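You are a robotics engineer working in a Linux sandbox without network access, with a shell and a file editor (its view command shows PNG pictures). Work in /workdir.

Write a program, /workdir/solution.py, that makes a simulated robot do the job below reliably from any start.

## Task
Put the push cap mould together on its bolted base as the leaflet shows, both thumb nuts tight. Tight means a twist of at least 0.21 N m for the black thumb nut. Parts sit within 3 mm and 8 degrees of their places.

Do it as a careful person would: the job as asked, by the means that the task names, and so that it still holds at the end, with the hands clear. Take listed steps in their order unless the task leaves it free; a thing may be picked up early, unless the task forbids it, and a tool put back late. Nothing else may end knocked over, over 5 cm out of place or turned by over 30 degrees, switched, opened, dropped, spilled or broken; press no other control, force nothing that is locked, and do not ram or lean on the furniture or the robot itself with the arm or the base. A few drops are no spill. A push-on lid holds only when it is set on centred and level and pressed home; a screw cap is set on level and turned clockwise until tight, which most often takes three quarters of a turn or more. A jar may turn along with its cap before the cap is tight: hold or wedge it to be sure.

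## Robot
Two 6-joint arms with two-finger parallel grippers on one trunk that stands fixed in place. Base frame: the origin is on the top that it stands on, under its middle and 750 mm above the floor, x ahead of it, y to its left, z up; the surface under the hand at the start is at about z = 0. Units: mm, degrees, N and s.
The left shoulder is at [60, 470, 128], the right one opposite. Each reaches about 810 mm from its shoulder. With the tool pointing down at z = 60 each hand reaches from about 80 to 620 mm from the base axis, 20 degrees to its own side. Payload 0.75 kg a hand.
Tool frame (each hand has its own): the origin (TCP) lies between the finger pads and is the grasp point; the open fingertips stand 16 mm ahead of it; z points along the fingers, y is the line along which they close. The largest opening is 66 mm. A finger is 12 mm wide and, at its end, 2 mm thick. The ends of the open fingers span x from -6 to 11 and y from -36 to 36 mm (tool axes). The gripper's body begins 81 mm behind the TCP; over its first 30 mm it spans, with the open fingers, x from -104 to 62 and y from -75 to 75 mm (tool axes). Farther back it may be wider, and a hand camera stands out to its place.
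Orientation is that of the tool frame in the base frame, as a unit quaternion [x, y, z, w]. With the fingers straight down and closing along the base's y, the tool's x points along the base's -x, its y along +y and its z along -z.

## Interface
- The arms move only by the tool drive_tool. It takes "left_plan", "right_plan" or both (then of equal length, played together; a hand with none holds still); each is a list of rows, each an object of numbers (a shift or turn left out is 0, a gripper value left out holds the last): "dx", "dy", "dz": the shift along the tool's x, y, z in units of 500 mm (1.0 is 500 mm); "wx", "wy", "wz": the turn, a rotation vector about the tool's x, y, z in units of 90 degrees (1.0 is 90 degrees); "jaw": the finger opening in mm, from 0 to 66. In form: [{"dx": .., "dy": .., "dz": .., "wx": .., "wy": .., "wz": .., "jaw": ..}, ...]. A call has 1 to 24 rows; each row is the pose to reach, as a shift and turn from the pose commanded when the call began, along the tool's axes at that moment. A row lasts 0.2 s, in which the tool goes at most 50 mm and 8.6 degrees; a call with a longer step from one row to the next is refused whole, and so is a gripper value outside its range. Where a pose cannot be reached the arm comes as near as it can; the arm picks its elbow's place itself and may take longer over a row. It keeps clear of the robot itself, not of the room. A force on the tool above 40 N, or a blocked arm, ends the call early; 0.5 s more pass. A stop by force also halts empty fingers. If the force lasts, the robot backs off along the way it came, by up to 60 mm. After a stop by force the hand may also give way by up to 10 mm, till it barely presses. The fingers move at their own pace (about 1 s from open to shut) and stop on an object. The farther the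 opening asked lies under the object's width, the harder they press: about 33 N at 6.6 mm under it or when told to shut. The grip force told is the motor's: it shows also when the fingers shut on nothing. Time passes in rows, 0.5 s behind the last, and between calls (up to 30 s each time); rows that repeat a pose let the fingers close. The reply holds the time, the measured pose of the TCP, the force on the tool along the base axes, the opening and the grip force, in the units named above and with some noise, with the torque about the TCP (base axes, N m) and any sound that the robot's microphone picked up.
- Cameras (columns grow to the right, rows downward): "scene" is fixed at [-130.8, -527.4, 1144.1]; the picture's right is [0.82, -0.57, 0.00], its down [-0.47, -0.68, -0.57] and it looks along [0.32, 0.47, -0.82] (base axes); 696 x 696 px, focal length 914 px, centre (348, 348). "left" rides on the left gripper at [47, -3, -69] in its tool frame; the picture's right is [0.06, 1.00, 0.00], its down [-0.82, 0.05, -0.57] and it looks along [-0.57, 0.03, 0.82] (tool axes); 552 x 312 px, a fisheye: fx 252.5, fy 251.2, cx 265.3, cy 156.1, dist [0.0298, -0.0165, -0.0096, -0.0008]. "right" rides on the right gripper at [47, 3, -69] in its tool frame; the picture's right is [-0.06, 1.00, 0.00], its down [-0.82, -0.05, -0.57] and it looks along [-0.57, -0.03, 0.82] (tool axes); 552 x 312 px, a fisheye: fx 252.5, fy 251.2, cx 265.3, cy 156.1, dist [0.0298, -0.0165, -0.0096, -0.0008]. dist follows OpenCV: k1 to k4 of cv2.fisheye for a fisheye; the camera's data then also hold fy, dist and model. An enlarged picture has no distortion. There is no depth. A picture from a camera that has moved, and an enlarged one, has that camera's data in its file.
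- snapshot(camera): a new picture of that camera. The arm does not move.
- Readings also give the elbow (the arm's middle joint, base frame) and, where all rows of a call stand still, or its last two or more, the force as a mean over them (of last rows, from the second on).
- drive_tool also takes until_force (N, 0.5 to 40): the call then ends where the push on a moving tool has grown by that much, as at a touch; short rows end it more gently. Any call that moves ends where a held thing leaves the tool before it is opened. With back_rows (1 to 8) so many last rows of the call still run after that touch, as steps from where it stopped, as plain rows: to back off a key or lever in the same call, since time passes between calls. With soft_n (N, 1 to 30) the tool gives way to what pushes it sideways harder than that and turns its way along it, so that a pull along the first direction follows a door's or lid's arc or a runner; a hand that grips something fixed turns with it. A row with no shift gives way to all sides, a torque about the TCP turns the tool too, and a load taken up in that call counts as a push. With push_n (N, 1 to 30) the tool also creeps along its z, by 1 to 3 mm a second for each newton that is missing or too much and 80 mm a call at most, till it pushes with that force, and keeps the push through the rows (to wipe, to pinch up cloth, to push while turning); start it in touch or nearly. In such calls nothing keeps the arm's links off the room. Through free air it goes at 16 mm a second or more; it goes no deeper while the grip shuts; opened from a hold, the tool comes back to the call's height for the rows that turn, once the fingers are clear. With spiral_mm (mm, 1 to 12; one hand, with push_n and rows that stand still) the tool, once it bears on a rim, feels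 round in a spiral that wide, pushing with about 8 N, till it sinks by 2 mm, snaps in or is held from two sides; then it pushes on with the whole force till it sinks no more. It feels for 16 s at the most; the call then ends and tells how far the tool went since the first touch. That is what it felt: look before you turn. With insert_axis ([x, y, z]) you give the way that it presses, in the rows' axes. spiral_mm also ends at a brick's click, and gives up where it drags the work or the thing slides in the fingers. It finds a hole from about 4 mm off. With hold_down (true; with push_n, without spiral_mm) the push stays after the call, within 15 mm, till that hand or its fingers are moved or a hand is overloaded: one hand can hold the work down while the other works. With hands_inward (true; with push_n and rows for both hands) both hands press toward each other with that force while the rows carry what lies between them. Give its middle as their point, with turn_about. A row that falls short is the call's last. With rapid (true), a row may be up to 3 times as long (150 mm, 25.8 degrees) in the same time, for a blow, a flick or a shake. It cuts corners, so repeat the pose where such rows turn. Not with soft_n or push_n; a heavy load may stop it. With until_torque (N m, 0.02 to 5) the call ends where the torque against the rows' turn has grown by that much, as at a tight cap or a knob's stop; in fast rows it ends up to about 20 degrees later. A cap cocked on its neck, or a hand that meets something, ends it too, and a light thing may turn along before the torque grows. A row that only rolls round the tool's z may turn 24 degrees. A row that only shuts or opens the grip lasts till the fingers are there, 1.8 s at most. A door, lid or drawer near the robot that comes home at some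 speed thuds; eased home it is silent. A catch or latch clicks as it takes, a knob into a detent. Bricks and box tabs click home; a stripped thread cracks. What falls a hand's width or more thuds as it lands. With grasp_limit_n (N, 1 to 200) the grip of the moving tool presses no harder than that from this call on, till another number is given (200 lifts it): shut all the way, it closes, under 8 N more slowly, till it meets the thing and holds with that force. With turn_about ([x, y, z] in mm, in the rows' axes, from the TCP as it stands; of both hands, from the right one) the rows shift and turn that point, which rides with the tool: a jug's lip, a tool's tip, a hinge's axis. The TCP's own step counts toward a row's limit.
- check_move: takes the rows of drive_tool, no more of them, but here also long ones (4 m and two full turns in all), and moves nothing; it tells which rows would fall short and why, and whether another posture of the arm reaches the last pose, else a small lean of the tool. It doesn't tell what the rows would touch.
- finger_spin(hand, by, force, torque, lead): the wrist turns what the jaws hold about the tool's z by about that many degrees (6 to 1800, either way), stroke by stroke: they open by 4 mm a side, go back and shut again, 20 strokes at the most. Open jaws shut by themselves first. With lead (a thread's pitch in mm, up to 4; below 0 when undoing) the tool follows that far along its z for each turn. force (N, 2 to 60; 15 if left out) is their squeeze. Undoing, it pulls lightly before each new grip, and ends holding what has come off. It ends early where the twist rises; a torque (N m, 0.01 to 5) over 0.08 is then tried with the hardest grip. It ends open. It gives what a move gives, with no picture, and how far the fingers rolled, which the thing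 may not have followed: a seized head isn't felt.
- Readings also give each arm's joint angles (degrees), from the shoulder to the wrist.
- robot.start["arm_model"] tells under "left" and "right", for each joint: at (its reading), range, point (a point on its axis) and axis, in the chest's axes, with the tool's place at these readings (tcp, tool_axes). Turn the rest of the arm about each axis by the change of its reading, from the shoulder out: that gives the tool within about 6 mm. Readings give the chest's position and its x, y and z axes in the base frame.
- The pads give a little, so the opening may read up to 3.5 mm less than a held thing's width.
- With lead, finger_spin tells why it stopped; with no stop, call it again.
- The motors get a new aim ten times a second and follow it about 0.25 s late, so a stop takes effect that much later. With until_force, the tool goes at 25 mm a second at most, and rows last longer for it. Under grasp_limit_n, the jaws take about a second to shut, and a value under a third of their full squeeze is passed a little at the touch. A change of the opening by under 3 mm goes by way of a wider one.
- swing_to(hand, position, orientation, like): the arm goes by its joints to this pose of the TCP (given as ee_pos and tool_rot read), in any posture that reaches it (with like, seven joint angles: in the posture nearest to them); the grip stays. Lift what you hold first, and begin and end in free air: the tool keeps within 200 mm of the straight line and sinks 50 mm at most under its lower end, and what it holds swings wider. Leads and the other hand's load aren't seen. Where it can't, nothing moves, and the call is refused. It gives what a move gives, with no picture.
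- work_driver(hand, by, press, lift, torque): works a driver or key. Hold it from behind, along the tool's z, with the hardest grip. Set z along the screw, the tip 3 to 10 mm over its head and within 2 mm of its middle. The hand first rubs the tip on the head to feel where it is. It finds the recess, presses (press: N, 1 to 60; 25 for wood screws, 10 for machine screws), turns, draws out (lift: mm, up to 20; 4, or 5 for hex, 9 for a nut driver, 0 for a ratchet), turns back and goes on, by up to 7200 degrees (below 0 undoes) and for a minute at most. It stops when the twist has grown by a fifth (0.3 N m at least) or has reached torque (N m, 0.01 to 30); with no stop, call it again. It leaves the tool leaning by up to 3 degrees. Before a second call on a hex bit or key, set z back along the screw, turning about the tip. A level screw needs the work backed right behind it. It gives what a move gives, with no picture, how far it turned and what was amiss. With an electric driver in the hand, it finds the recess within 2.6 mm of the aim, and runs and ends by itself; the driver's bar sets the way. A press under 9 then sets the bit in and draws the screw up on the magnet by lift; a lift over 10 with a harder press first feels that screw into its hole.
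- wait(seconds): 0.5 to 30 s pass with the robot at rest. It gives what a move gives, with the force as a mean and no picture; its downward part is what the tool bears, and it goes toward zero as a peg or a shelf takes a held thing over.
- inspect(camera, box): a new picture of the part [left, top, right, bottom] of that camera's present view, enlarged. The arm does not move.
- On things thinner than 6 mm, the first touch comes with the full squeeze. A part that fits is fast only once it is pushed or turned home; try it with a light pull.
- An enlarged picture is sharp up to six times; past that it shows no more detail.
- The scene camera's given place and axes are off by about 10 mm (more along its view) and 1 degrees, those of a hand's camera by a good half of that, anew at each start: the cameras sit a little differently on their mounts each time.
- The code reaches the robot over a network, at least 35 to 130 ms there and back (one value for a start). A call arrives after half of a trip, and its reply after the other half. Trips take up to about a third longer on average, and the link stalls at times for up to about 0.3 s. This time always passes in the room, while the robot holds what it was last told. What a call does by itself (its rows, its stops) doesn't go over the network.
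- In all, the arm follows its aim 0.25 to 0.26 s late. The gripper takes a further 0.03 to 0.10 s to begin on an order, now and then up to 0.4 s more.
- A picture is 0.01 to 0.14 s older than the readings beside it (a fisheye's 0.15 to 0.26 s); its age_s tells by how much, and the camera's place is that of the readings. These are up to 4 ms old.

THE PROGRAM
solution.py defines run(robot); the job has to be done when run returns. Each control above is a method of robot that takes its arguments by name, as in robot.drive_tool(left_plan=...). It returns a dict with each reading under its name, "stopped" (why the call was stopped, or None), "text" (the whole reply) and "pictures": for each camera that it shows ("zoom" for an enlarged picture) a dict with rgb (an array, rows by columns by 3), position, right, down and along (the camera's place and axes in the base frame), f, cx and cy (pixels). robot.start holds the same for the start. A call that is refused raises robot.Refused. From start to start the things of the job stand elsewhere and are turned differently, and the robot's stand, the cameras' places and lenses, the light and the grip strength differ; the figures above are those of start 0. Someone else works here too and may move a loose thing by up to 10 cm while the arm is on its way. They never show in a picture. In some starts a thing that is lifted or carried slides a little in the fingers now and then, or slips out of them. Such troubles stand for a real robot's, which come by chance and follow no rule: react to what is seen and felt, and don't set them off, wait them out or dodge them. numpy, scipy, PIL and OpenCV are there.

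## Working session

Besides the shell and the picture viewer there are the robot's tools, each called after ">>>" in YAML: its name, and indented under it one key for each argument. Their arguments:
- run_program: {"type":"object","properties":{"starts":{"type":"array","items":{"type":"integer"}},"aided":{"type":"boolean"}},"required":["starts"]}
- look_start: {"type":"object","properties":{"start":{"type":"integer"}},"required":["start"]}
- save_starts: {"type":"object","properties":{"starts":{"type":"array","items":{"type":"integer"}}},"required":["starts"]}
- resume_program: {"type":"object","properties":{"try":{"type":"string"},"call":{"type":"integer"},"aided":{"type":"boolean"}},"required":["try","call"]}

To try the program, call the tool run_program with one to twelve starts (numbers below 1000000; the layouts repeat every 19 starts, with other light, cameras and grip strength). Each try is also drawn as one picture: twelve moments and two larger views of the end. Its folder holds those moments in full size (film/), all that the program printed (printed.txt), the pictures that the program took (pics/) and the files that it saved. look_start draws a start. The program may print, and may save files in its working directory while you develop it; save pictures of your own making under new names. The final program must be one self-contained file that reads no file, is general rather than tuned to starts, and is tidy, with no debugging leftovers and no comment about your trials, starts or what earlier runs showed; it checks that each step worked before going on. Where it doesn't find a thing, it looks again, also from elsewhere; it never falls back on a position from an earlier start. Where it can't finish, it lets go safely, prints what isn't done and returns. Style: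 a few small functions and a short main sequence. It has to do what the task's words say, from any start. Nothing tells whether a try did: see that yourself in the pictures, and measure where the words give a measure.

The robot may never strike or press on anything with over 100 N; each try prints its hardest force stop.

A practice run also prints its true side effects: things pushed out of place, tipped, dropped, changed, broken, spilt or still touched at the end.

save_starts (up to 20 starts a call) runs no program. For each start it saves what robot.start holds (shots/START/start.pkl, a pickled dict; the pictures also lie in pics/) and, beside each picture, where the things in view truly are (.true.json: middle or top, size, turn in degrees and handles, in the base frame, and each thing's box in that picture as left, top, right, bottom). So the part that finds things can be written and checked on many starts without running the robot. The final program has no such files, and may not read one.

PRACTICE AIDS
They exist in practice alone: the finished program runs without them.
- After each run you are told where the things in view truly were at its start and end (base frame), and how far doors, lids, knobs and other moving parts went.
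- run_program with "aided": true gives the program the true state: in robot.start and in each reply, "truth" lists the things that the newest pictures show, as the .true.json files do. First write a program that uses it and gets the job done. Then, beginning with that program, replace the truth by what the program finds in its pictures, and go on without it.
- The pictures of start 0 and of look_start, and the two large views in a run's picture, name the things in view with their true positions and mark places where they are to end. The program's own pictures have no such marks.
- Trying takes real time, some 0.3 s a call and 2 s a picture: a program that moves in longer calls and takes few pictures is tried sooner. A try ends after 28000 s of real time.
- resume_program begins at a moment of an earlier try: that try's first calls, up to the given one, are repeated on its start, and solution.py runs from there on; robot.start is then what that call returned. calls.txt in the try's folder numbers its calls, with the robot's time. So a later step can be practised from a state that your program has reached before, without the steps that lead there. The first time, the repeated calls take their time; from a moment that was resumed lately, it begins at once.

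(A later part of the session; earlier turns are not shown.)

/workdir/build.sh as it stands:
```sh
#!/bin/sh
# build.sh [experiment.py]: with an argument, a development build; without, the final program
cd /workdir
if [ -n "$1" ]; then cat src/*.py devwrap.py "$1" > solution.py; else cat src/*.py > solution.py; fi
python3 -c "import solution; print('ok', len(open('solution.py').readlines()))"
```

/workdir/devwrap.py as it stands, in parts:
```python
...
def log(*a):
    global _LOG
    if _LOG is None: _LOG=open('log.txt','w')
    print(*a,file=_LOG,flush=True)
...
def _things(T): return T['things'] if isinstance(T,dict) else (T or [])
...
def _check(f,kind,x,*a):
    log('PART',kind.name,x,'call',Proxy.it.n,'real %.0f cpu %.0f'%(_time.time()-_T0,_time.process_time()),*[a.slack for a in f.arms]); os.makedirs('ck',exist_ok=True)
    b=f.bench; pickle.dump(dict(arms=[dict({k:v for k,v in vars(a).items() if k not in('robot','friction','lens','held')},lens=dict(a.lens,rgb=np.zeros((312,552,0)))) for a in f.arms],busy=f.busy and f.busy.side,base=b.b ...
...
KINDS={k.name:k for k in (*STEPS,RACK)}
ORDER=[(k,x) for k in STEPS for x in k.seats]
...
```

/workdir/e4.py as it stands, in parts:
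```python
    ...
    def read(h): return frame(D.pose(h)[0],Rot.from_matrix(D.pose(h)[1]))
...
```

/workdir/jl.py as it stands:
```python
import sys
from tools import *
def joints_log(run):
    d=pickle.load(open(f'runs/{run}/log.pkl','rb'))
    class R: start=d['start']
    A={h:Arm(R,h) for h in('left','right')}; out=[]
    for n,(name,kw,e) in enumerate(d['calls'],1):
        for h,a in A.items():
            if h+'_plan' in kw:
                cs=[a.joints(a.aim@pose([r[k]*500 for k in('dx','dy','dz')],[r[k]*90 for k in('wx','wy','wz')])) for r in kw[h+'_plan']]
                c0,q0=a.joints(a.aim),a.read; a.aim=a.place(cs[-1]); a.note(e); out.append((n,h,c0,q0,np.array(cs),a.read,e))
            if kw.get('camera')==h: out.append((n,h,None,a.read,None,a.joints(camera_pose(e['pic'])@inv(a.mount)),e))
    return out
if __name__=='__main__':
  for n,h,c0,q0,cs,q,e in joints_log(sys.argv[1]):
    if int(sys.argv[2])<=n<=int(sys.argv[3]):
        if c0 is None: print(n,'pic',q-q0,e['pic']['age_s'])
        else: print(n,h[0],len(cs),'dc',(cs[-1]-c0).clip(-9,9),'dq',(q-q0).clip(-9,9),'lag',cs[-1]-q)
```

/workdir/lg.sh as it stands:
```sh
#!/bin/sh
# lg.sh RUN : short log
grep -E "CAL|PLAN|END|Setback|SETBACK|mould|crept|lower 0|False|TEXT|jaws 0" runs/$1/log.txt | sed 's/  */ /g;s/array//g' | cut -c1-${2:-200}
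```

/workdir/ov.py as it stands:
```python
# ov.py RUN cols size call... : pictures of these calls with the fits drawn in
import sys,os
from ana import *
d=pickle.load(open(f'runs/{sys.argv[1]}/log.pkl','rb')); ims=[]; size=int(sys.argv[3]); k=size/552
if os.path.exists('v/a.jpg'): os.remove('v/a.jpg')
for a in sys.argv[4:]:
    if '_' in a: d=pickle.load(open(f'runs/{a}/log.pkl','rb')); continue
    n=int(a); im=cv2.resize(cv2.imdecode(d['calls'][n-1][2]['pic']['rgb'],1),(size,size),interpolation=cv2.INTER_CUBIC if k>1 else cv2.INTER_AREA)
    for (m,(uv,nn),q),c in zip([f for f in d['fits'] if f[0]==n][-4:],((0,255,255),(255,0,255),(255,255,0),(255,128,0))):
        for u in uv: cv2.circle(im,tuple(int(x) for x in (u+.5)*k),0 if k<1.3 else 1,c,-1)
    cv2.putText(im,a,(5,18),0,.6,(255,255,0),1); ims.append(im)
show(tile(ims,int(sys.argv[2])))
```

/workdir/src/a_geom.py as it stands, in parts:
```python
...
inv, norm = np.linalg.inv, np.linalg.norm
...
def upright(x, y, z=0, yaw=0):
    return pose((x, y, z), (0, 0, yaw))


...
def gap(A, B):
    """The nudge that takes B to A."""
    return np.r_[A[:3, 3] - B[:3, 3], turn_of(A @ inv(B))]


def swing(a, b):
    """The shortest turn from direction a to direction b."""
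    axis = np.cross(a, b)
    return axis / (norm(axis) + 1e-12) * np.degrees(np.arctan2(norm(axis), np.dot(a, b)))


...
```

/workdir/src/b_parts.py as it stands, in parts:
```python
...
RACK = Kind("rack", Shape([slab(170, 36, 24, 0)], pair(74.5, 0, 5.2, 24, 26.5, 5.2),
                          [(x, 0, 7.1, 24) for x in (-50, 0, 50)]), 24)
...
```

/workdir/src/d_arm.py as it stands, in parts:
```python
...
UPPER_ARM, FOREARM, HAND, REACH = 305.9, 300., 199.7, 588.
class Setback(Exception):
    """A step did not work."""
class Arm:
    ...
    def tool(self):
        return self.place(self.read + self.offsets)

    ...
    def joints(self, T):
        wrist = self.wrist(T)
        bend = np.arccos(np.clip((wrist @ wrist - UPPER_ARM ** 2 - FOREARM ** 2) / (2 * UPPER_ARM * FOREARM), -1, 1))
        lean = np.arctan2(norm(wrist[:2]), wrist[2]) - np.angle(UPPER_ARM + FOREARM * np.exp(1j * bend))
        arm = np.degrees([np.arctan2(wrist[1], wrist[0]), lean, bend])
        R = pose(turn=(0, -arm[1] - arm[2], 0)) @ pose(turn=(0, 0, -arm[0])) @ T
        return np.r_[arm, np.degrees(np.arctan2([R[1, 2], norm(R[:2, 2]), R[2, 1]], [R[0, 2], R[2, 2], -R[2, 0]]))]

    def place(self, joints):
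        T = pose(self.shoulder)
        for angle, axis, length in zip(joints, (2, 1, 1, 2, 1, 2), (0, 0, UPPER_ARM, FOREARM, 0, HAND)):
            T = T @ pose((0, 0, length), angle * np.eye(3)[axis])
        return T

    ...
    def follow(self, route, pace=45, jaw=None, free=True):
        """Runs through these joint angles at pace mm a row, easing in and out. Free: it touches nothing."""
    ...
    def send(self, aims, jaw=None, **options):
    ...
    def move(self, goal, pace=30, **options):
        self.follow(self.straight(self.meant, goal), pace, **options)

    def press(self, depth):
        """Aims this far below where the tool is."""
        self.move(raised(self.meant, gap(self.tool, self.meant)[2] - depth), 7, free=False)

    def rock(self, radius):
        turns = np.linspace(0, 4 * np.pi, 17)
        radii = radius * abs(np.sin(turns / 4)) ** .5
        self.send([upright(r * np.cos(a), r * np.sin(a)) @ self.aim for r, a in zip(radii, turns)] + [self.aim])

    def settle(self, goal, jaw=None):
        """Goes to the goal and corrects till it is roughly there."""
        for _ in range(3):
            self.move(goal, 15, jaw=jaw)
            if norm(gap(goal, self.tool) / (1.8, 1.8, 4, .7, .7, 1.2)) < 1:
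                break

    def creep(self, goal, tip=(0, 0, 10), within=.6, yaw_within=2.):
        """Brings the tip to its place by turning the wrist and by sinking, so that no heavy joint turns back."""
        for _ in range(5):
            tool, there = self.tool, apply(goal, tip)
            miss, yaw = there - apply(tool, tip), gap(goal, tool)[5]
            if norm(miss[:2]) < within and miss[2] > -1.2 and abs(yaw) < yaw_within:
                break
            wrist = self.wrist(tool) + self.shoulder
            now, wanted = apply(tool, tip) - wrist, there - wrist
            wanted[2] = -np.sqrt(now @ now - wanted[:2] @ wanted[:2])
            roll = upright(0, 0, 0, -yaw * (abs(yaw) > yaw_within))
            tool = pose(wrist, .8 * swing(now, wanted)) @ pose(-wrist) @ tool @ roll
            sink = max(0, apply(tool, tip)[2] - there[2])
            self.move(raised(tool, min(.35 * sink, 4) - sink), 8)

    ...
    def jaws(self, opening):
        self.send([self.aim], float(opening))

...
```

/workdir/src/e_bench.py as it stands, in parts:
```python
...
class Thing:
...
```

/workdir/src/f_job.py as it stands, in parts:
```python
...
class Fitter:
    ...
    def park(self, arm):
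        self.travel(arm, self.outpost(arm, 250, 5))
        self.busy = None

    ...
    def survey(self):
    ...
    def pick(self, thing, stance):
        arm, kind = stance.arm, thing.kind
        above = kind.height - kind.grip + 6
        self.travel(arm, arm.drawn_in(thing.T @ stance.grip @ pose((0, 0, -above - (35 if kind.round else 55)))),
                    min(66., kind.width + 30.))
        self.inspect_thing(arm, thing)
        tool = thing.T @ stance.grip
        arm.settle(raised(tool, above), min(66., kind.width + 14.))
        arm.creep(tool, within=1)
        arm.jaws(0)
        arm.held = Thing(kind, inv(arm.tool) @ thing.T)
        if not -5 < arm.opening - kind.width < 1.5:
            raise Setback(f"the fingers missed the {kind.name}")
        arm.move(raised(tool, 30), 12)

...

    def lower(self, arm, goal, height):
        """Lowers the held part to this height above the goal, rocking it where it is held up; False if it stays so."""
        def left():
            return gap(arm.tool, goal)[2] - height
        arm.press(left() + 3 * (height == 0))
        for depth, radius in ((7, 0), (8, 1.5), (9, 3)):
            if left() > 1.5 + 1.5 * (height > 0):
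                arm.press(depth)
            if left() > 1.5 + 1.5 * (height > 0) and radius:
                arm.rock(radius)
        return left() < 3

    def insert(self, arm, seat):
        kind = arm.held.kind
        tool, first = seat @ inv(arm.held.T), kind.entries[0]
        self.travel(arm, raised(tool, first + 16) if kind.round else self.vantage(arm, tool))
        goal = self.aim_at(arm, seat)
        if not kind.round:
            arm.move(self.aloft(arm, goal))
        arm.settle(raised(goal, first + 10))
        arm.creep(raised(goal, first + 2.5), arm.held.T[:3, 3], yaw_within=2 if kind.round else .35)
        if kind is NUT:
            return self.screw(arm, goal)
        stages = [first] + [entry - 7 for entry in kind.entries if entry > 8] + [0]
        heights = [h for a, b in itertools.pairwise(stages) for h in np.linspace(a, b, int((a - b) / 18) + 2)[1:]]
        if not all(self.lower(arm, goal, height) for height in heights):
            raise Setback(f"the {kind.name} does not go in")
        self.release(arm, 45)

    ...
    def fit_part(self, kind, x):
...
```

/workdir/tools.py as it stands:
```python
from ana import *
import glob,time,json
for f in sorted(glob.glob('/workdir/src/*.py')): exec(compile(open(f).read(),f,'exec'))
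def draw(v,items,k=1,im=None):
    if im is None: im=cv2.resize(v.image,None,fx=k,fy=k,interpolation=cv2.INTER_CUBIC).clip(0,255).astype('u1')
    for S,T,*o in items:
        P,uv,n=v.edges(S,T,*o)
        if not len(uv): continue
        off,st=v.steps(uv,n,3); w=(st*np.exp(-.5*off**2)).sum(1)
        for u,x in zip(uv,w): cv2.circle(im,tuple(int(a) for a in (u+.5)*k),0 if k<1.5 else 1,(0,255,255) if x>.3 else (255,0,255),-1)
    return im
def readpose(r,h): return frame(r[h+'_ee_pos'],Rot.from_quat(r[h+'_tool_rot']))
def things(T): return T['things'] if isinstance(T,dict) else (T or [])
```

>>> run_program:
  starts: [7,2]
  aided: true

```text
start 7: the program ran to its end; ended at 173 s after 104 calls; force stops 0; side effects: mo pin1 is still touched; picture: runs/016_start7/film.png
truly, at the start (base frame, mm): black ejector plate middle [151.0, 218.0, 6.0], turned 154.0 degrees; blue retainer plate middle [219.0, 382.0, 5.0], turned -148.0 degrees; silver core plate middle [439.0, 265.0, 8.0], turned 90.0 degrees; gold cavity plate middle [464.0, 11.0, 10.0], turned -82.0 degrees; ejector pin middle [480.0, -150.0, 39.0], turned -90.0 degrees; red buffer middle [470.0, 380.0, 11.0], turned 30.0 degrees; grey spacer middle [192.0, 41.0, 22.0], turned -179.0 degrees; copper core middle [222.0, -21.0, 11.0], turned 93.0 degrees; brass guide bush middle [207.0, -101.0, 13.0], turned -93.0 degrees; ejector pin middle [480.0, -200.0, 39.0], turned -90.0 degrees; red buffer middle [545.0, 313.0, 11.0], turned 21.0 degrees; grey spacer middle [458.0, -357.0, 22.0], turned 25.0 degrees; copper core middle [325.0, -168.0, 11.0], turned 91.0 degrees; brass guide bush middle [341.0, -271.0, 13.0], turned -56.0 degrees; steel sprue bush middle [394.0,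 -201.0, 16.0], turned 39.0 degrees; black thumb nut middle [368.0, 96.0, 8.0], turned -88.0 degrees
truly, at the end (base frame, mm): black ejector plate middle [305.0, 50.0, 22.0], turned 90.0 degrees; blue retainer plate middle [219.0, 382.0, 5.0], turned -148.0 degrees; silver core plate middle [439.0, 265.0, 8.0], turned 90.0 degrees; gold cavity plate middle [464.0, 11.0, 10.0], turned -82.0 degrees; ejector pin middle [480.0, -150.0, 39.0], turned -90.0 degrees; red buffer middle [470.0, 380.0, 11.0], turned 30.0 degrees; grey spacer middle [192.0, 41.0, 22.0], turned -179.0 degrees; copper core middle [222.0, -21.0, 11.0], turned 93.0 degrees; brass guide bush middle [207.0, -101.0, 13.0], turned -93.0 degrees; ejector pin middle [306.0, 26.0, 62.0], turned -45.0 degrees; red buffer middle [545.0, 313.0, 11.0], turned 21.0 degrees; grey spacer middle [458.0, -357.0, 22.0], turned 25.0 degrees; copper core middle [325.0, -168.0, 11.0], turned 91.0 degrees; brass guide bush middle [341.0, -271.0, 13.0], turned -56.0 degrees; steel sprue bush middle [394.0, -201.0, 16.0], turned 39.0 degrees; black thumb nut middle [368.0, 96.0, 8.0], turned -88.0 degrees
ERR Setback('the ejector pin does not go in')

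start 2: the program ran to its end; ended at 328 s after 198 calls; force stops 0; side effects: none; picture: runs/016_start2/film.png
truly, at the start (base frame, mm): black ejector plate middle [183.0, 226.0, 6.0], turned -176.0 degrees; blue retainer plate middle [423.0, 188.0, 5.0], turned 44.0 degrees; silver core plate middle [397.0, 437.0, 8.0], turned -166.0 degrees; gold cavity plate middle [480.0, 5.0, 10.0], turned -86.0 degrees; ejector pin middle [480.0, -150.0, 39.0], turned -90.0 degrees; red buffer middle [391.0, 338.0, 11.0], turned 66.0 degrees; grey spacer middle [112.0, -185.0, 22.0], turned 52.0 degrees; copper core middle [428.0, -234.0, 11.0], turned 88.0 degrees; brass guide bush middle [178.0, -33.0, 13.0], turned -137.0 degrees; ejector pin middle [480.0, -200.0, 39.0], turned -90.0 degrees; red buffer middle [300.0, 358.0, 11.0], turned -62.0 degrees; grey spacer middle [226.0, 35.0, 22.0], turned 131.0 degrees; copper core middle [279.0, -132.0, 11.0], turned -136.0 degrees; brass guide bush middle [510.0, -117.0, 13.0], turned 77.0 degrees; steel sprue bush middle [545.0, -252.0, 16.0], turned -16.0 degrees; black thumb nut middle [414.0, 41.0, 8.0], turned -5.0 degrees
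truly, at the end (base frame, mm): black ejector plate middle [305.0, 50.0, 22.0], turned 90.0 degrees; blue retainer plate middle [305.0, 50.0, 33.0], turned -90.0 degrees; silver core plate middle [397.0, 437.0, 8.0], turned -166.0 degrees; gold cavity plate middle [480.0, 5.0, 10.0], turned -86.0 degrees; ejector pin middle [305.0, 76.0, 57.0], turned -60.0 degrees; red buffer middle [304.0, 22.0, 49.0], turned 5.0 degrees; grey spacer middle [86.0, -281.0, 22.0], turned 59.0 degrees; copper core middle [428.0, -234.0, 11.0], turned 88.0 degrees; brass guide bush middle [178.0, -33.0, 13.0], turned -137.0 degrees; ejector pin middle [305.0, 23.0, 57.0], turned -42.0 degrees; red buffer middle [305.0, 76.0, 49.0], turned -91.0 degrees; grey spacer middle [226.0, 35.0, 22.0], turned 131.0 degrees; copper core middle [279.0, -132.0, 11.0], turned -136.0 degrees; brass guide bush middle [510.0, -117.0, 13.0], turned 77.0 degrees; steel sprue bush middle [545.0, -252.0, 16.0], turned -16.0 degrees; black thumb nut middle [414.0, 41.0, 8.0], turned -5.0 degrees
ERR Setback('the grey spacer is not where it was')
```

```bash
cd /workdir && ./lg.sh 016_start7 260;  ./lg.sh 016_start2 260 | grep -v crept
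```

```text
CAL (([-0.93, 0.06, -0.14, 1.53, -1.13, 2.81]), ([ 39.02, -0.07, -60.65])) (([-0.73, -0.31, 0.01, 1.29, 0.17, 2.8 ]), ([ 47.68, 3.24, -63.64])) [306.21 49.43] 89.62104645519389 rms [0.43 0.72 0.84 0.23 0.35 0.13]
PLAN black ejector plate [151. 218. 0.] left c0.5 lean-0 left c0.5 lean-0 [306. 49. 16.]
 crept [-0.32 0.23 -0.47] [0.36 0.51 0.22]
 #61 jaws 0 -> 55.9 32.1 [164.7 212.7 18.7]
 mould 0.69 [ 0.3 -0.7 -0.16 -0.36 -0.46 0.07]
 crept [-0.79 0.52 -3.11] [ 0.13 -0.32 -0.2 ]
 lower 0.0 True [ 0.19 -0.12 1.31] [-0.21 -0.63 0.04]
PLAN ejector pin [ 480. -200. 4.] right c0.2 lean-12 right c1.3 lean-12 [306. 22. 22.]
 crept [ 0.63 -0.25 -0.51] [-0.02 0.19 0.45]
 #88 jaws 0 -> 6.9 32.0 [ 482.7 -200.8 67.8]
 mould 0.58 [ 1.19 0.76 0.18 0.1 0.04 -0.17]
 crept [ 0.93 -0.77 -1.03] [-0.43 -0.52 0.27]
 lower 0.0 False [2.47 4.36 5.87] [ 1.06 -1.1 0.2 ]
 raise Setback(f"the {kind.name} does not go in")
<run_path>.Setback: the ejector pin does not go in
END real 161 cpu 8
CAL (([ 1.36, -0.57, -0.01, -2.14, 1.33, -1.49]), ([ 55.38, -11.1 , -69.04])) (([-0.34, -0.1 , -0.3 , 0.97, -0.28, 1.67]), ([ 44.49, 3.09, -66.15])) [305.19 51.41] 90.50210254153802 rms [0.4 0.42 0.36 0.27 0.16 0.07]
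PLAN black ejector plate [183. 226. 0.] left c0.7 lean-0 left c0.5 lean-0 [305. 51. 16.]
 #60 jaws 0 -> 55.7 20.5 [194.1 228. 18. ]
 mould 0.72 [ 1.43 -0.4 -0.93 -0.05 -0.35 -0.15]
 lower 0.0 True [ 0.83 -0.25 2.57] [-0.56 0.07 0.02]
PLAN ejector pin [ 480. -200. 4.] right c0.2 lean-12 right c0.8 lean-12 [305. 24. 22.]
 #91 jaws 0 -> 6.9 20.9 [ 483.4 -198.2 67.8]
 mould 0.57 [ 1.22 -0.18 1.61 -0.11 0.28 -0.65]
 lower 0.0 True [ 0.65 0.86 -0.82] [ 0.16 -0.34 0.3 ]
PLAN ejector pin [ 480. -150. 4.] right c1.3 lean-28 right c0.9 lean-28 [305. 78. 22.]
 #111 jaws 0 -> 6.9 21.0 [ 481.3 -150.1 70. ]
 mould 0.70 [ 3.52 0.51 0.05 -0.52 -0.39 -0.04]
 lower 0.0 True [-0.02 1.05 0.11] [-0.02 -0.42 0.23]
PLAN blue retainer plate [423. 188. 0.] left c0.8 lean-0 left c0.5 lean-0 [305. 51. 28.]
 #133 jaws 0 -> 55.4 20.9 [429.7 198.3 19.4]
 mould 0.61 [ 0.68 0.31 0.12 0.07 -0.49 -0.06]
 lower 0.0 True [ 1.92 -0.18 1.32] [-0.01 -0.41 0.11]
PLAN red buffer [391. 338. 0.] left c0.0 lean-0 left c0.0 lean-0 [305. 24. 38.]
 #160 jaws 0 -> 18.8 21.1 [391.6 340.3 24.6]
 mould 0.67 [ 1.1 -0.23 0.09 -0.06 -0.4 0.05]
 lower 0.0 True [ 0.01 -0.98 -0.19] [-0.48 0.03 0. ]
PLAN red buffer [300. 358. 0.] left c0.2 lean12 left c0.2 lean12 [305. 78. 38.]
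 #181 jaws 0 -> 19.0 21.0 [301.2 357.3 22.7]
 mould 0.71 [ 0.69 0.07 -0.52 0.01 -0.4 -0.02]
 lower 0.0 True [ 1.22 -1.13 1.22] [-0.21 0.99 0.64]
PLAN grey spacer [ 112. -185. 0.] right c0.0 lean-0 right c0.4 lean-0 [306. -13. 16.]
 raise Setback(f"the {thing.kind.name} is not where it was")
<run_path>.Setback: the grey spacer is not where it was
END real 323 cpu 11
```

```bash
cd /workdir && sed -n '/#88/,/lower/p' runs/016_start7/log.txt | cut -c1-150; python3 jl.py 016_start7 92 104; grep -n -A4 "PLAN grey" runs/016_start2/log.txt | cut -c1-150; python3 ov.py 016_start7 3 600 91 016_start2 114 163
```

```text
  #88 jaws 0 -> 6.9 32.0 [ 482.7 -200.8   67.8]
  #89 t145 r p12 [ 479.8 -200.7   96.3] err [-2.6 -0.  -2.2 -0.3  0.6 -0. ] F [0.9, -0.3, -6.1] o 6.9
  #90 t148 r p45 [305.6  25.6 110.9] err [-1.   2.4  3.3  0.4 -0.4  0.3] F [0.0, 2.3, 3.0] o 6.9
  #91 look f449 | ejector pin [303.0, 25.0, 82.0] y-45.0 t1
    fit 0.54 [ 2.4 -0.1 10.1] d [-0.61 -0.07  0.12  0.12 -0.79 -0.02]
    mould 0.58 [ 1.19  0.76  0.18  0.1   0.04 -0.17]
    doff [ 0.1  -0.1   0.18 -0.06  0.06 -0.06]
  #92 t150 r p15 [308.5  20.1 100.1] err [ 2.4 -2.8 -1.5 -0.4  0.3 -0.5] F [-3.4, -4.6, 1.4] o 6.9
  #93 t152 r p15 [305.1  23.7 100. ] err [-1.   0.8 -1.6  0.1 -0.1  0.3] F [-0.5, -0.2, -1.6] o 6.9
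  #94 t153 r p8 [305.   24.1  97.2] err [-0.6  1.   1.1  0.3  0.1  0.2] F [1.8, 3.2, 1.7] o 6.9
  #95 t154 r p8 [304.7  21.8  94. ] err [-0.9 -1.4 -1.2 -0.6  0.2 -0.1] F [-5.4, -10.9, -1.3] o 6.9
  #96 t156 r p8 [307.   23.5  93.4] err [ 1.5  0.7 -0.8  0.2 -0.2 -0.1] F [-3.2, -6.4, -1.0] o 6.9
  #97 t157 r p8 [304.9  22.8  93.1] err [-1.1 -0.4 -0.2 -0.3  0.2  0.1] F [-2.7, -6.4, -0.3] o 6.9
  #98 t158 r p8 [306.4  22.6  93.1] err [ 0.9 -0.6 -0.1 -0.1 -0.2 -0. ] F [-1.4, -3.6, 0.9] o 6.9
  crept [ 0.93 -0.77 -1.03] [-0.43 -0.52  0.27]
  #99 t160 r p7 [307.6  25.3  91.5] err [ 1.2  2.8  8.9  0.7 -0.3  0.2] F [1.3, 1.0, 8.0] o 6.9
  #100 t162 r p7 [307.8  26.8  91.7] err [ 1.4  4.3  7.2  1.3 -0.3  0.1] F [1.7, 4.5, 1.3] o 6.9
  #101 t163 r p7 [308.   26.8  91.5] err [ 1.6  4.3  7.8  1.3 -0.4  0.1] F [2.0, 5.3, 3.6] o 6.9
  #103 t168 r p7 [307.4  25.9  91.5] err [ 1.   3.4  8.9  1.5 -0.6  0.1] F [4.2, 8.2, 10.8] o 6.9
  lower 0.0 False [2.47 4.36 5.87] [ 1.06 -1.1   0.2 ]
92 r 4 dc [-0.92  0.86  0.13  0.06  0.22  0.73] dq [-0.65  0.96  0.2   0.1   0.45  0.37] lag [-0.33 -0.75 -0.17  0.12 -0.42 -0.  ]
93 r 4 dc [ 1.01 -0.65 -0.42 -0.14 -0.41 -0.69] dq [ 0.5  -0.08  0.23 -0.03 -0.78 -0.31] lag [ 0.19 -1.32 -0.82  0.02 -0.04 -0.38]
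94 r 4 dc [ 0.    0.7   0.83 -0.22 -0.55  0.24] dq [ 0.    0.07  0.45  0.08 -0.66 -0.2 ] lag [ 0.18 -0.69 -0.44 -0.28  0.07  0.06]
95 r 4 dc [-0.    0.08  0.24 -0.28 -0.15  0.4 ] dq [ 0.07  0.24  0.1  -0.45  0.46  0.26] lag [ 0.11 -0.85 -0.3  -0.11 -0.55  0.19]
96 r 4 dc [ 0.    0.    0.01 -0.05 -0.39  0.01] dq [-0.06  0.1   0.02 -0.18 -0.8   0.07] lag [ 0.17 -0.95 -0.31  0.01 -0.13  0.14]
97 r 4 dc [ 0.   -0.    0.    0.29  0.3  -0.35] dq [ 0.07  0.04 -0.08  0.24  0.57 -0.08] lag [ 0.11 -0.99 -0.23  0.06 -0.4  -0.13]
98 r 4 dc [-0.   -0.    0.   -0.22 -0.26  0.21] dq [-0.02 -0.06  0.12 -0.37 -0.29  0.07] lag [ 0.13 -0.94 -0.35  0.21 -0.38  0.01]
99 r 5 dc [ 0.    0.45  1.24  0.12 -1.7  -0.38] dq [ 0.01  0.17  0.12  0.07 -1.06 -0.26] lag [ 0.12 -0.65  0.78  0.26 -1.01 -0.12]
100 r 4 dc [ 0.   -0.58 -0.99 -0.03  0.39  0.07] dq [-0.05 -0.06  0.14  0.31 -0.58 -0.05] lag [ 0.17 -1.18 -0.35 -0.07 -0.05  0.  ]
101 r 4 dc [ 0.    0.24  0.58  0.01 -0.21 -0.03] dq [ 0.   -0.04  0.13 -0.06 -0.18  0.09] lag [ 0.17 -0.89  0.11 -0.   -0.08 -0.12]
102 r 18 dc [0. 0. 0. 0. 0. 0.] dq [ 0.06 -0.32  0.54 -0.17 -0.29  0.04] lag [ 0.11 -0.58 -0.43  0.16  0.21 -0.15]
103 r 4 dc [ 0.    0.34  0.42  0.02 -0.18 -0.04] dq [-0.02 -0.09  0.19  0.07 -0.25 -0.04] lag [ 0.12 -0.15 -0.2   0.11  0.28 -0.15]
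104 r 18 dc [0. 0. 0. 0. 0. 0.] dq [ 0.02  0.01 -0.02 -0.02  0.01  0.19] lag [ 0.1  -0.16 -0.19  0.13  0.28 -0.34]
261:PLAN grey spacer [ 112. -185.    0.] right c0.0 lean-0 right c0.4 lean-0 [306. -13.  16.]
262-  #196 t324 l p45 [307.5 447.8 269.2] err [-1.5 -0.4 -0.8  0.2 -0.3 -0.2] F [6.3, -1.6, 4.1] o 30.1
263-  #197 t328 r p45 [ 111.5 -182.3  101. ] err [-1.3 -0.2 -1.  -0.2  0.4 -0.5] F [0.9, 0.8, 3.9] o 54.9
264-  #198 look f968
265-    fit 0.01 [ 105.2 -184.8   -0.5] d [ 0.29 -0.09 -0.07 -0.   -0.04  0.  ]
```

View /workdir/v/a.jpg

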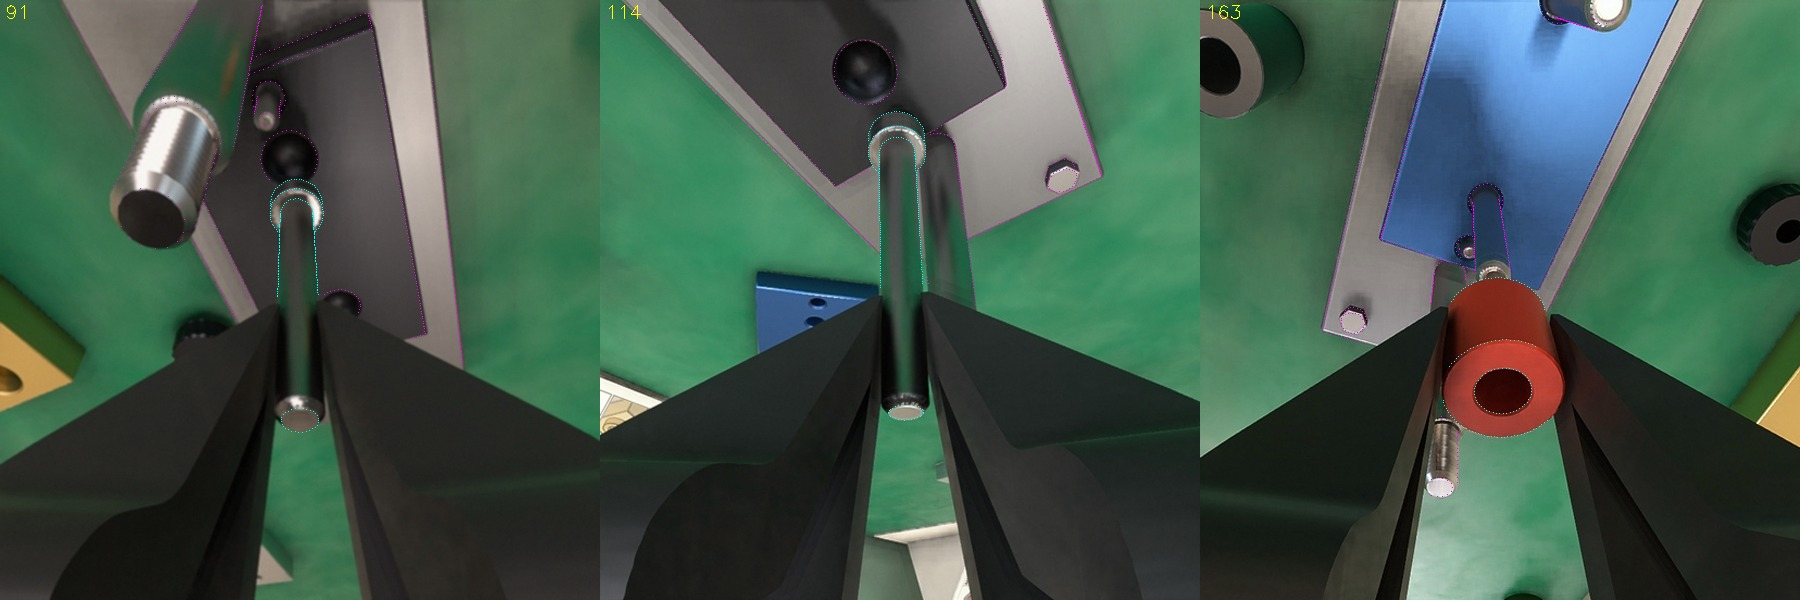

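```bash
cd /workdir && python3 - <<'E'
s=open('src/d_arm.py').read()
a=s.index('    def press('); b=s.index('    def settle(')
s=s[:a]+'''    def press(self, depth):
        """Aims this far below where the tool is, by the shoulder alone, so that what is held up does not skid."""
        route = self.wish + self.offsets
        route[1] = self.read[1] + self.offsets[1] + np.degrees(depth / norm((self.tool[:3, 3] - self.shoulder)[:2]))
        self.follow([route], 7, free=False)

    def rock(self, radius):
        """Stirs with the wrist, in circles that widen to the radius and close again."""
        turns = np.linspace(0, 5 * np.pi, 19)
        swings = np.degrees(radius / HAND) * abs(np.sin(turns / 5)) ** .7 * np.exp(1j * turns)
        self.send([self.place(self.joints(self.aim) + (0, 0, 0, s.real, s.imag, 0)) for s in (*swings, 0)])

'''+s[b:]
s=s.replace("within=.6, yaw_within=2.","within=.8, yaw_within=2.").replace("for _ in range(5):\n            tool, there","for _ in range(4):\n            tool, there").replace(".8 * swing(now, wanted)",".7 * swing(now, wanted)")
s=s.replace("min(.35 * sink, 4) - sink","min(.3 * sink, 3) * (sink > 4) - sink")
open('src/d_arm.py','w').write(s)
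s=open('src/f_job.py').read()
a=s.index('    def lower('); b=s.index('    def insert(')
s=s[:a]+'''    def lower(self, arm, goal, entry):
        """Lowers the held part to an entry at this height above the goal and works it in; False if it is held up."""
        def offset():
            return gap(arm.tool @ arm.held.T, goal @ arm.held.T)[:3]
        start = offset()[2]
        for height in np.linspace(start, entry + 2, max(0, int((start - entry + 27) / 16)))[1:]:
            arm.move(upright(*offset()[:2], height) @ goal, 7, free=False)
            if offset()[2] > height + 8:
                break
        for radius in (0, 0, 1.5, 3):
            arm.press(np.clip(offset()[2] - entry, 0, 4) + 5)
            if radius:
                arm.rock(radius)
            if offset()[2] < max(entry - 3, 1.5):
                return True
        return offset()[2] < 3

'''+s[b:]
a=s.index('        stages = [first]'); b=s.index('            raise Setback(f"the {kind.name} does not go in")')
s=s[:a]+'''        if not all(self.lower(arm, goal, entry) for entry in (*kind.entries, 0)):
'''+s[b:]
s=s.replace("arm.creep(tool, within=1)","arm.creep(tool, within=1.3)")
open('src/f_job.py','w').write(s)
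E
cat > x1.py <<'E'
def refind(f,robot):
    for a in f.arms:
        if a.held or a.opening<40: a.held=None; a.jaws(66)
        a.offsets=a.usual_offsets
    if f.busy: f.park(f.busy)
    T=_things(robot.snapshot(camera='scene').get('truth')); log('TRUTH',[(t['name'],t['centre'],t['tilt']) for t in T if t['tilt']>3])
    f.bench.things=[t for t in f.bench.things if t.kind is RACK]+[Thing(KINDS[t['name']],upright(*t['centre'][:2],t['foot_top_z'][0],0 if KINDS[t['name']].round else t['yaw'])) for t in T if t['name'] in KINDS and t['foot_top_z'][0]<6 and t['tilt']<8]
@guarded
def run(robot):
    f=Fitter(robot); f.survey()
    for k,x in ORDER[:15]:
        for attempt in range(3):
            try: f.fit_part(k,x); break
            except Setback as e:
                log('SETBACK',e); print(e)
                if attempt==2 or f.busy.held and 'stopped' not in str(e): raise
                refind(f,robot)
    _check(f,*ORDER[15])
E
sed -i 's/lower 0|False/lower|fit 0.[0-3]/; s/|jaws 0//' lg.sh; python3 dry.py 2 && ./build.sh x1.py
```

```text
S 2 pla l0 0.7/0.6 ; pin r-12 0.2/1.4 ; pin r-28 1.3/0.9 ; pla l0 0.8/0.6 ; buf l0 0.0/0.1 ; buf l12 0.2/0.2 ; spa r0 0.0/0.3 ; spa l0 0.0/0.0 ; pla l0 0.0/0.1 ; cor r-12 0.2/0.2 ; cor r-20 0.6/0.7 ; pla l-20 1.7/0.7 ; bus r-12 0.2/0.2 ; bus l0 0.0/0.0 ; bus r-12 0.2/0.7 ; nut l0 0.1/0.7 ; calls 388 t 620 cpu 8
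ok 1097
```

>>> run_program:
  starts: [7,2,11,4]
  aided: true

```text
start 7: the program ran to its end; ended at 85 s after 53 calls; force stops 0; side effects: none; picture: runs/017_start7/film.png
truly, at the start (base frame, mm): black ejector plate middle [151.0, 218.0, 6.0], turned 154.0 degrees; blue retainer plate middle [219.0, 382.0, 5.0], turned -148.0 degrees; silver core plate middle [439.0, 265.0, 8.0], turned 90.0 degrees; gold cavity plate middle [464.0, 11.0, 10.0], turned -82.0 degrees; ejector pin middle [480.0, -150.0, 39.0], turned -90.0 degrees; red buffer middle [470.0, 380.0, 11.0], turned 30.0 degrees; grey spacer middle [192.0, 41.0, 22.0], turned -179.0 degrees; copper core middle [222.0, -21.0, 11.0], turned 93.0 degrees; brass guide bush middle [207.0, -101.0, 13.0], turned -93.0 degrees; ejector pin middle [480.0, -200.0, 39.0], turned -90.0 degrees; red buffer middle [545.0, 313.0, 11.0], turned 21.0 degrees; grey spacer middle [458.0, -357.0, 22.0], turned 25.0 degrees; copper core middle [325.0, -168.0, 11.0], turned 91.0 degrees; brass guide bush middle [341.0, -271.0, 13.0], turned -56.0 degrees; steel sprue bush middle [394.0, -201.0, 16.0], turned 39.0 degrees; black thumb nut middle [368.0, 96.0, 8.0], turned -88.0 degrees
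truly, at the end (base frame, mm): black ejector plate middle [151.0, 218.0, 6.0], turned 154.0 degrees; blue retainer plate middle [219.0, 382.0, 5.0], turned -148.0 degrees; silver core plate middle [439.0, 265.0, 8.0], turned 90.0 degrees; gold cavity plate middle [464.0, 11.0, 10.0], turned -82.0 degrees; ejector pin middle [480.0, -150.0, 39.0], turned -90.0 degrees; red buffer middle [470.0, 380.0, 11.0], turned 30.0 degrees; grey spacer middle [192.0, 41.0, 22.0], turned -179.0 degrees; copper core middle [222.0, -21.0, 11.0], turned 93.0 degrees; brass guide bush middle [207.0, -101.0, 13.0], turned -93.0 degrees; ejector pin middle [480.0, -200.0, 39.0], turned -90.0 degrees; red buffer middle [545.0, 313.0, 11.0], turned 21.0 degrees; grey spacer middle [458.0, -357.0, 22.0], turned 25.0 degrees; copper core middle [325.0, -168.0, 11.0], turned 91.0 degrees; brass guide bush middle [341.0, -271.0, 13.0], turned -56.0 degrees; steel sprue bush middle [394.0, -201.0, 16.0], turned 39.0 degrees; black thumb nut middle [368.0, 96.0, 8.0], turned -88.0 degrees
ERR ValueError('min() iterable argument is empty')

start 2: the program ran to its end; ended at 84 s after 53 calls; force stops 0; side effects: none; picture: runs/017_start2/film.png
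truly, at the start (base frame, mm): black ejector plate middle [183.0, 226.0, 6.0], turned -176.0 degrees; blue retainer plate middle [423.0, 188.0, 5.0], turned 44.0 degrees; silver core plate middle [397.0, 437.0, 8.0], turned -166.0 degrees; gold cavity plate middle [480.0, 5.0, 10.0], turned -86.0 degrees; ejector pin middle [480.0, -150.0, 39.0], turned -90.0 degrees; red buffer middle [391.0, 338.0, 11.0], turned 66.0 degrees; grey spacer middle [112.0, -185.0, 22.0], turned 52.0 degrees; copper core middle [428.0, -234.0, 11.0], turned 88.0 degrees; brass guide bush middle [178.0, -33.0, 13.0], turned -137.0 degrees; ejector pin middle [480.0, -200.0, 39.0], turned -90.0 degrees; red buffer middle [300.0, 358.0, 11.0], turned -62.0 degrees; grey spacer middle [226.0, 35.0, 22.0], turned 131.0 degrees; copper core middle [279.0, -132.0, 11.0], turned -136.0 degrees; brass guide bush middle [510.0, -117.0, 13.0], turned 77.0 degrees; steel sprue bush middle [545.0, -252.0, 16.0], turned -16.0 degrees; black thumb nut middle [414.0, 41.0, 8.0], turned -5.0 degrees
truly, at the end (base frame, mm): black ejector plate middle [183.0, 226.0, 6.0], turned -176.0 degrees; blue retainer plate middle [423.0, 188.0, 5.0], turned 44.0 degrees; silver core plate middle [397.0, 437.0, 8.0], turned -166.0 degrees; gold cavity plate middle [480.0, 5.0, 10.0], turned -86.0 degrees; ejector pin middle [480.0, -150.0, 39.0], turned -90.0 degrees; red buffer middle [391.0, 338.0, 11.0], turned 66.0 degrees; grey spacer middle [112.0, -185.0, 22.0], turned 52.0 degrees; copper core middle [428.0, -234.0, 11.0], turned 88.0 degrees; brass guide bush middle [178.0, -33.0, 13.0], turned -137.0 degrees; ejector pin middle [480.0, -200.0, 39.0], turned -90.0 degrees; red buffer middle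 [300.0, 358.0, 11.0], turned -62.0 degrees; grey spacer middle [226.0, 35.0, 22.0], turned 131.0 degrees; copper core middle [279.0, -132.0, 11.0], turned -136.0 degrees; brass guide bush middle [510.0, -117.0, 13.0], turned 77.0 degrees; steel sprue bush middle [545.0, -252.0, 16.0], turned -16.0 degrees; black thumb nut middle [414.0, 41.0, 8.0], turned -5.0 degrees
ERR ValueError('min() iterable argument is empty')

start 11: the program ran to its end; ended at 84 s after 53 calls; force stops 0; side effects: none; picture: runs/017_start11/film.png
truly, at the start (base frame, mm): black ejector plate middle [205.0, 507.0, 6.0], turned 159.0 degrees; blue retainer plate middle [341.0, 312.0, 5.0], turned 91.0 degrees; silver core plate middle [399.0, 478.0, 8.0], turned -90.0 degrees; gold cavity plate middle [465.0, 116.0, 10.0], turned -82.0 degrees; ejector pin middle [480.0, -100.0, 39.0], turned -90.0 degrees; red buffer middle [99.0, 301.0, 11.0], turned -174.0 degrees; grey spacer middle [348.0, -45.0, 22.0], turned 122.0 degrees; copper core middle [292.0, -269.0, 11.0], turned -95.0 degrees; brass guide bush middle [395.0, 46.0, 13.0], turned -66.0 degrees; ejector pin middle [480.0, -150.0, 39.0], turned -90.0 degrees; red buffer middle [233.0, 349.0, 11.0], turned -157.0 degrees; grey spacer middle [630.0, -185.0, 22.0], turned -125.0 degrees; copper core middle [210.0, -73.0, 11.0], turned 148.0 degrees; brass guide bush middle [190.0, 70.0, 13.0], turned 35.0 degrees; steel sprue bush middle [154.0, -178.0, 16.0], turned -23.0 degrees; black thumb nut middle [358.0, -185.0, 8.0], turned -178.0 degrees
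truly, at the end (base frame, mm): black ejector plate middle [205.0, 507.0, 6.0], turned 159.0 degrees; blue retainer plate middle [341.0, 312.0, 5.0], turned 91.0 degrees; silver core plate middle [399.0, 478.0, 8.0], turned -90.0 degrees; gold cavity plate middle [465.0, 116.0, 10.0], turned -82.0 degrees; ejector pin middle [480.0, -100.0, 39.0], turned -90.0 degrees; red buffer middle [99.0, 301.0, 11.0], turned -174.0 degrees; grey spacer middle [348.0, -45.0, 22.0], turned 122.0 degrees; copper core middle [292.0, -269.0, 11.0], turned -95.0 degrees; brass guide bush middle [395.0, 46.0, 13.0], turned -66.0 degrees; ejector pin middle [480.0, -150.0, 39.0], turned -90.0 degrees; red buffer middle [233.0, 349.0, 11.0], turned -157.0 degrees; grey spacer middle [630.0, -185.0, 22.0], turned -125.0 degrees; copper core middle [210.0, -73.0, 11.0], turned 148.0 degrees; brass guide bush middle [190.0, 70.0, 13.0], turned 35.0 degrees; steel sprue bush middle [154.0, -178.0, 16.0], turned -23.0 degrees; black thumb nut middle [358.0, -185.0, 8.0], turned -178.0 degrees
ERR ValueError('min() iterable argument is empty')

start 4: the program ran to its end; ended at 82 s after 53 calls; force stops 0; side effects: none; picture: runs/017_start4/film.png
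truly, at the start (base frame, mm): black ejector plate middle [35.0, 129.0, 6.0], turned 14.0 degrees; blue retainer plate middle [306.0, 239.0, 5.0], turned -58.0 degrees; silver core plate middle [199.0, 325.0, 8.0], turned -92.0 degrees; gold cavity plate middle [373.0, -4.0, 10.0], turned 104.0 degrees; ejector pin middle [380.0, -150.0, 39.0], turned -90.0 degrees; red buffer middle [431.0, 402.0, 11.0], turned 33.0 degrees; grey spacer middle [194.0, -150.0, 22.0], turned 42.0 degrees; copper core middle [110.0, -48.0, 11.0], turned 57.0 degrees; brass guide bush middle [471.0, -276.0, 13.0], turned -172.0 degrees; ejector pin middle [380.0, -200.0, 39.0], turned -90.0 degrees; red buffer middle [258.0, 330.0, 11.0], turned -178.0 degrees; grey spacer middle [104.0, -209.0, 22.0], turned 92.0 degrees; copper core middle [299.0, -323.0, 11.0], turned -177.0 degrees; brass guide bush middle [170.0, -96.0, 13.0], turned -109.0 degrees; steel sprue bush middle [258.0, -276.0, 16.0], turned -16.0 degrees; black thumb nut middle [485.0, -194.0, 8.0], turned -89.0 degrees
truly, at the end (base frame, mm): black ejector plate middle [35.0, 129.0, 6.0], turned 14.0 degrees; blue retainer plate middle [306.0, 239.0, 5.0], turned -58.0 degrees; silver core plate middle [199.0, 325.0, 8.0], turned -92.0 degrees; gold cavity plate middle [373.0, -4.0, 10.0], turned 104.0 degrees; ejector pin middle [380.0, -150.0, 39.0], turned -90.0 degrees; red buffer middle [431.0, 402.0, 11.0], turned 33.0 degrees; grey spacer middle [194.0, -150.0, 22.0], turned 42.0 degrees; copper core middle [110.0, -48.0, 11.0], turned 57.0 degrees; brass guide bush middle [471.0, -276.0, 13.0], turned -172.0 degrees; ejector pin middle [380.0, -200.0, 39.0], turned -90.0 degrees; red buffer middle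 [258.0, 330.0, 11.0], turned -178.0 degrees; grey spacer middle [104.0, -209.0, 22.0], turned 92.0 degrees; copper core middle [299.0, -323.0, 11.0], turned -177.0 degrees; brass guide bush middle [170.0, -96.0, 13.0], turned -109.0 degrees; steel sprue bush middle [258.0, -276.0, 16.0], turned -16.0 degrees; black thumb nut middle [485.0, -194.0, 8.0], turned -89.0 degrees
ERR ValueError('min() iterable argument is empty')
```

```bash
cd /workdir && sed -i '1i Fitter.take_stock=truth_stock' x1.py && ./build.sh x1.py
```

```text
ok 1098
```

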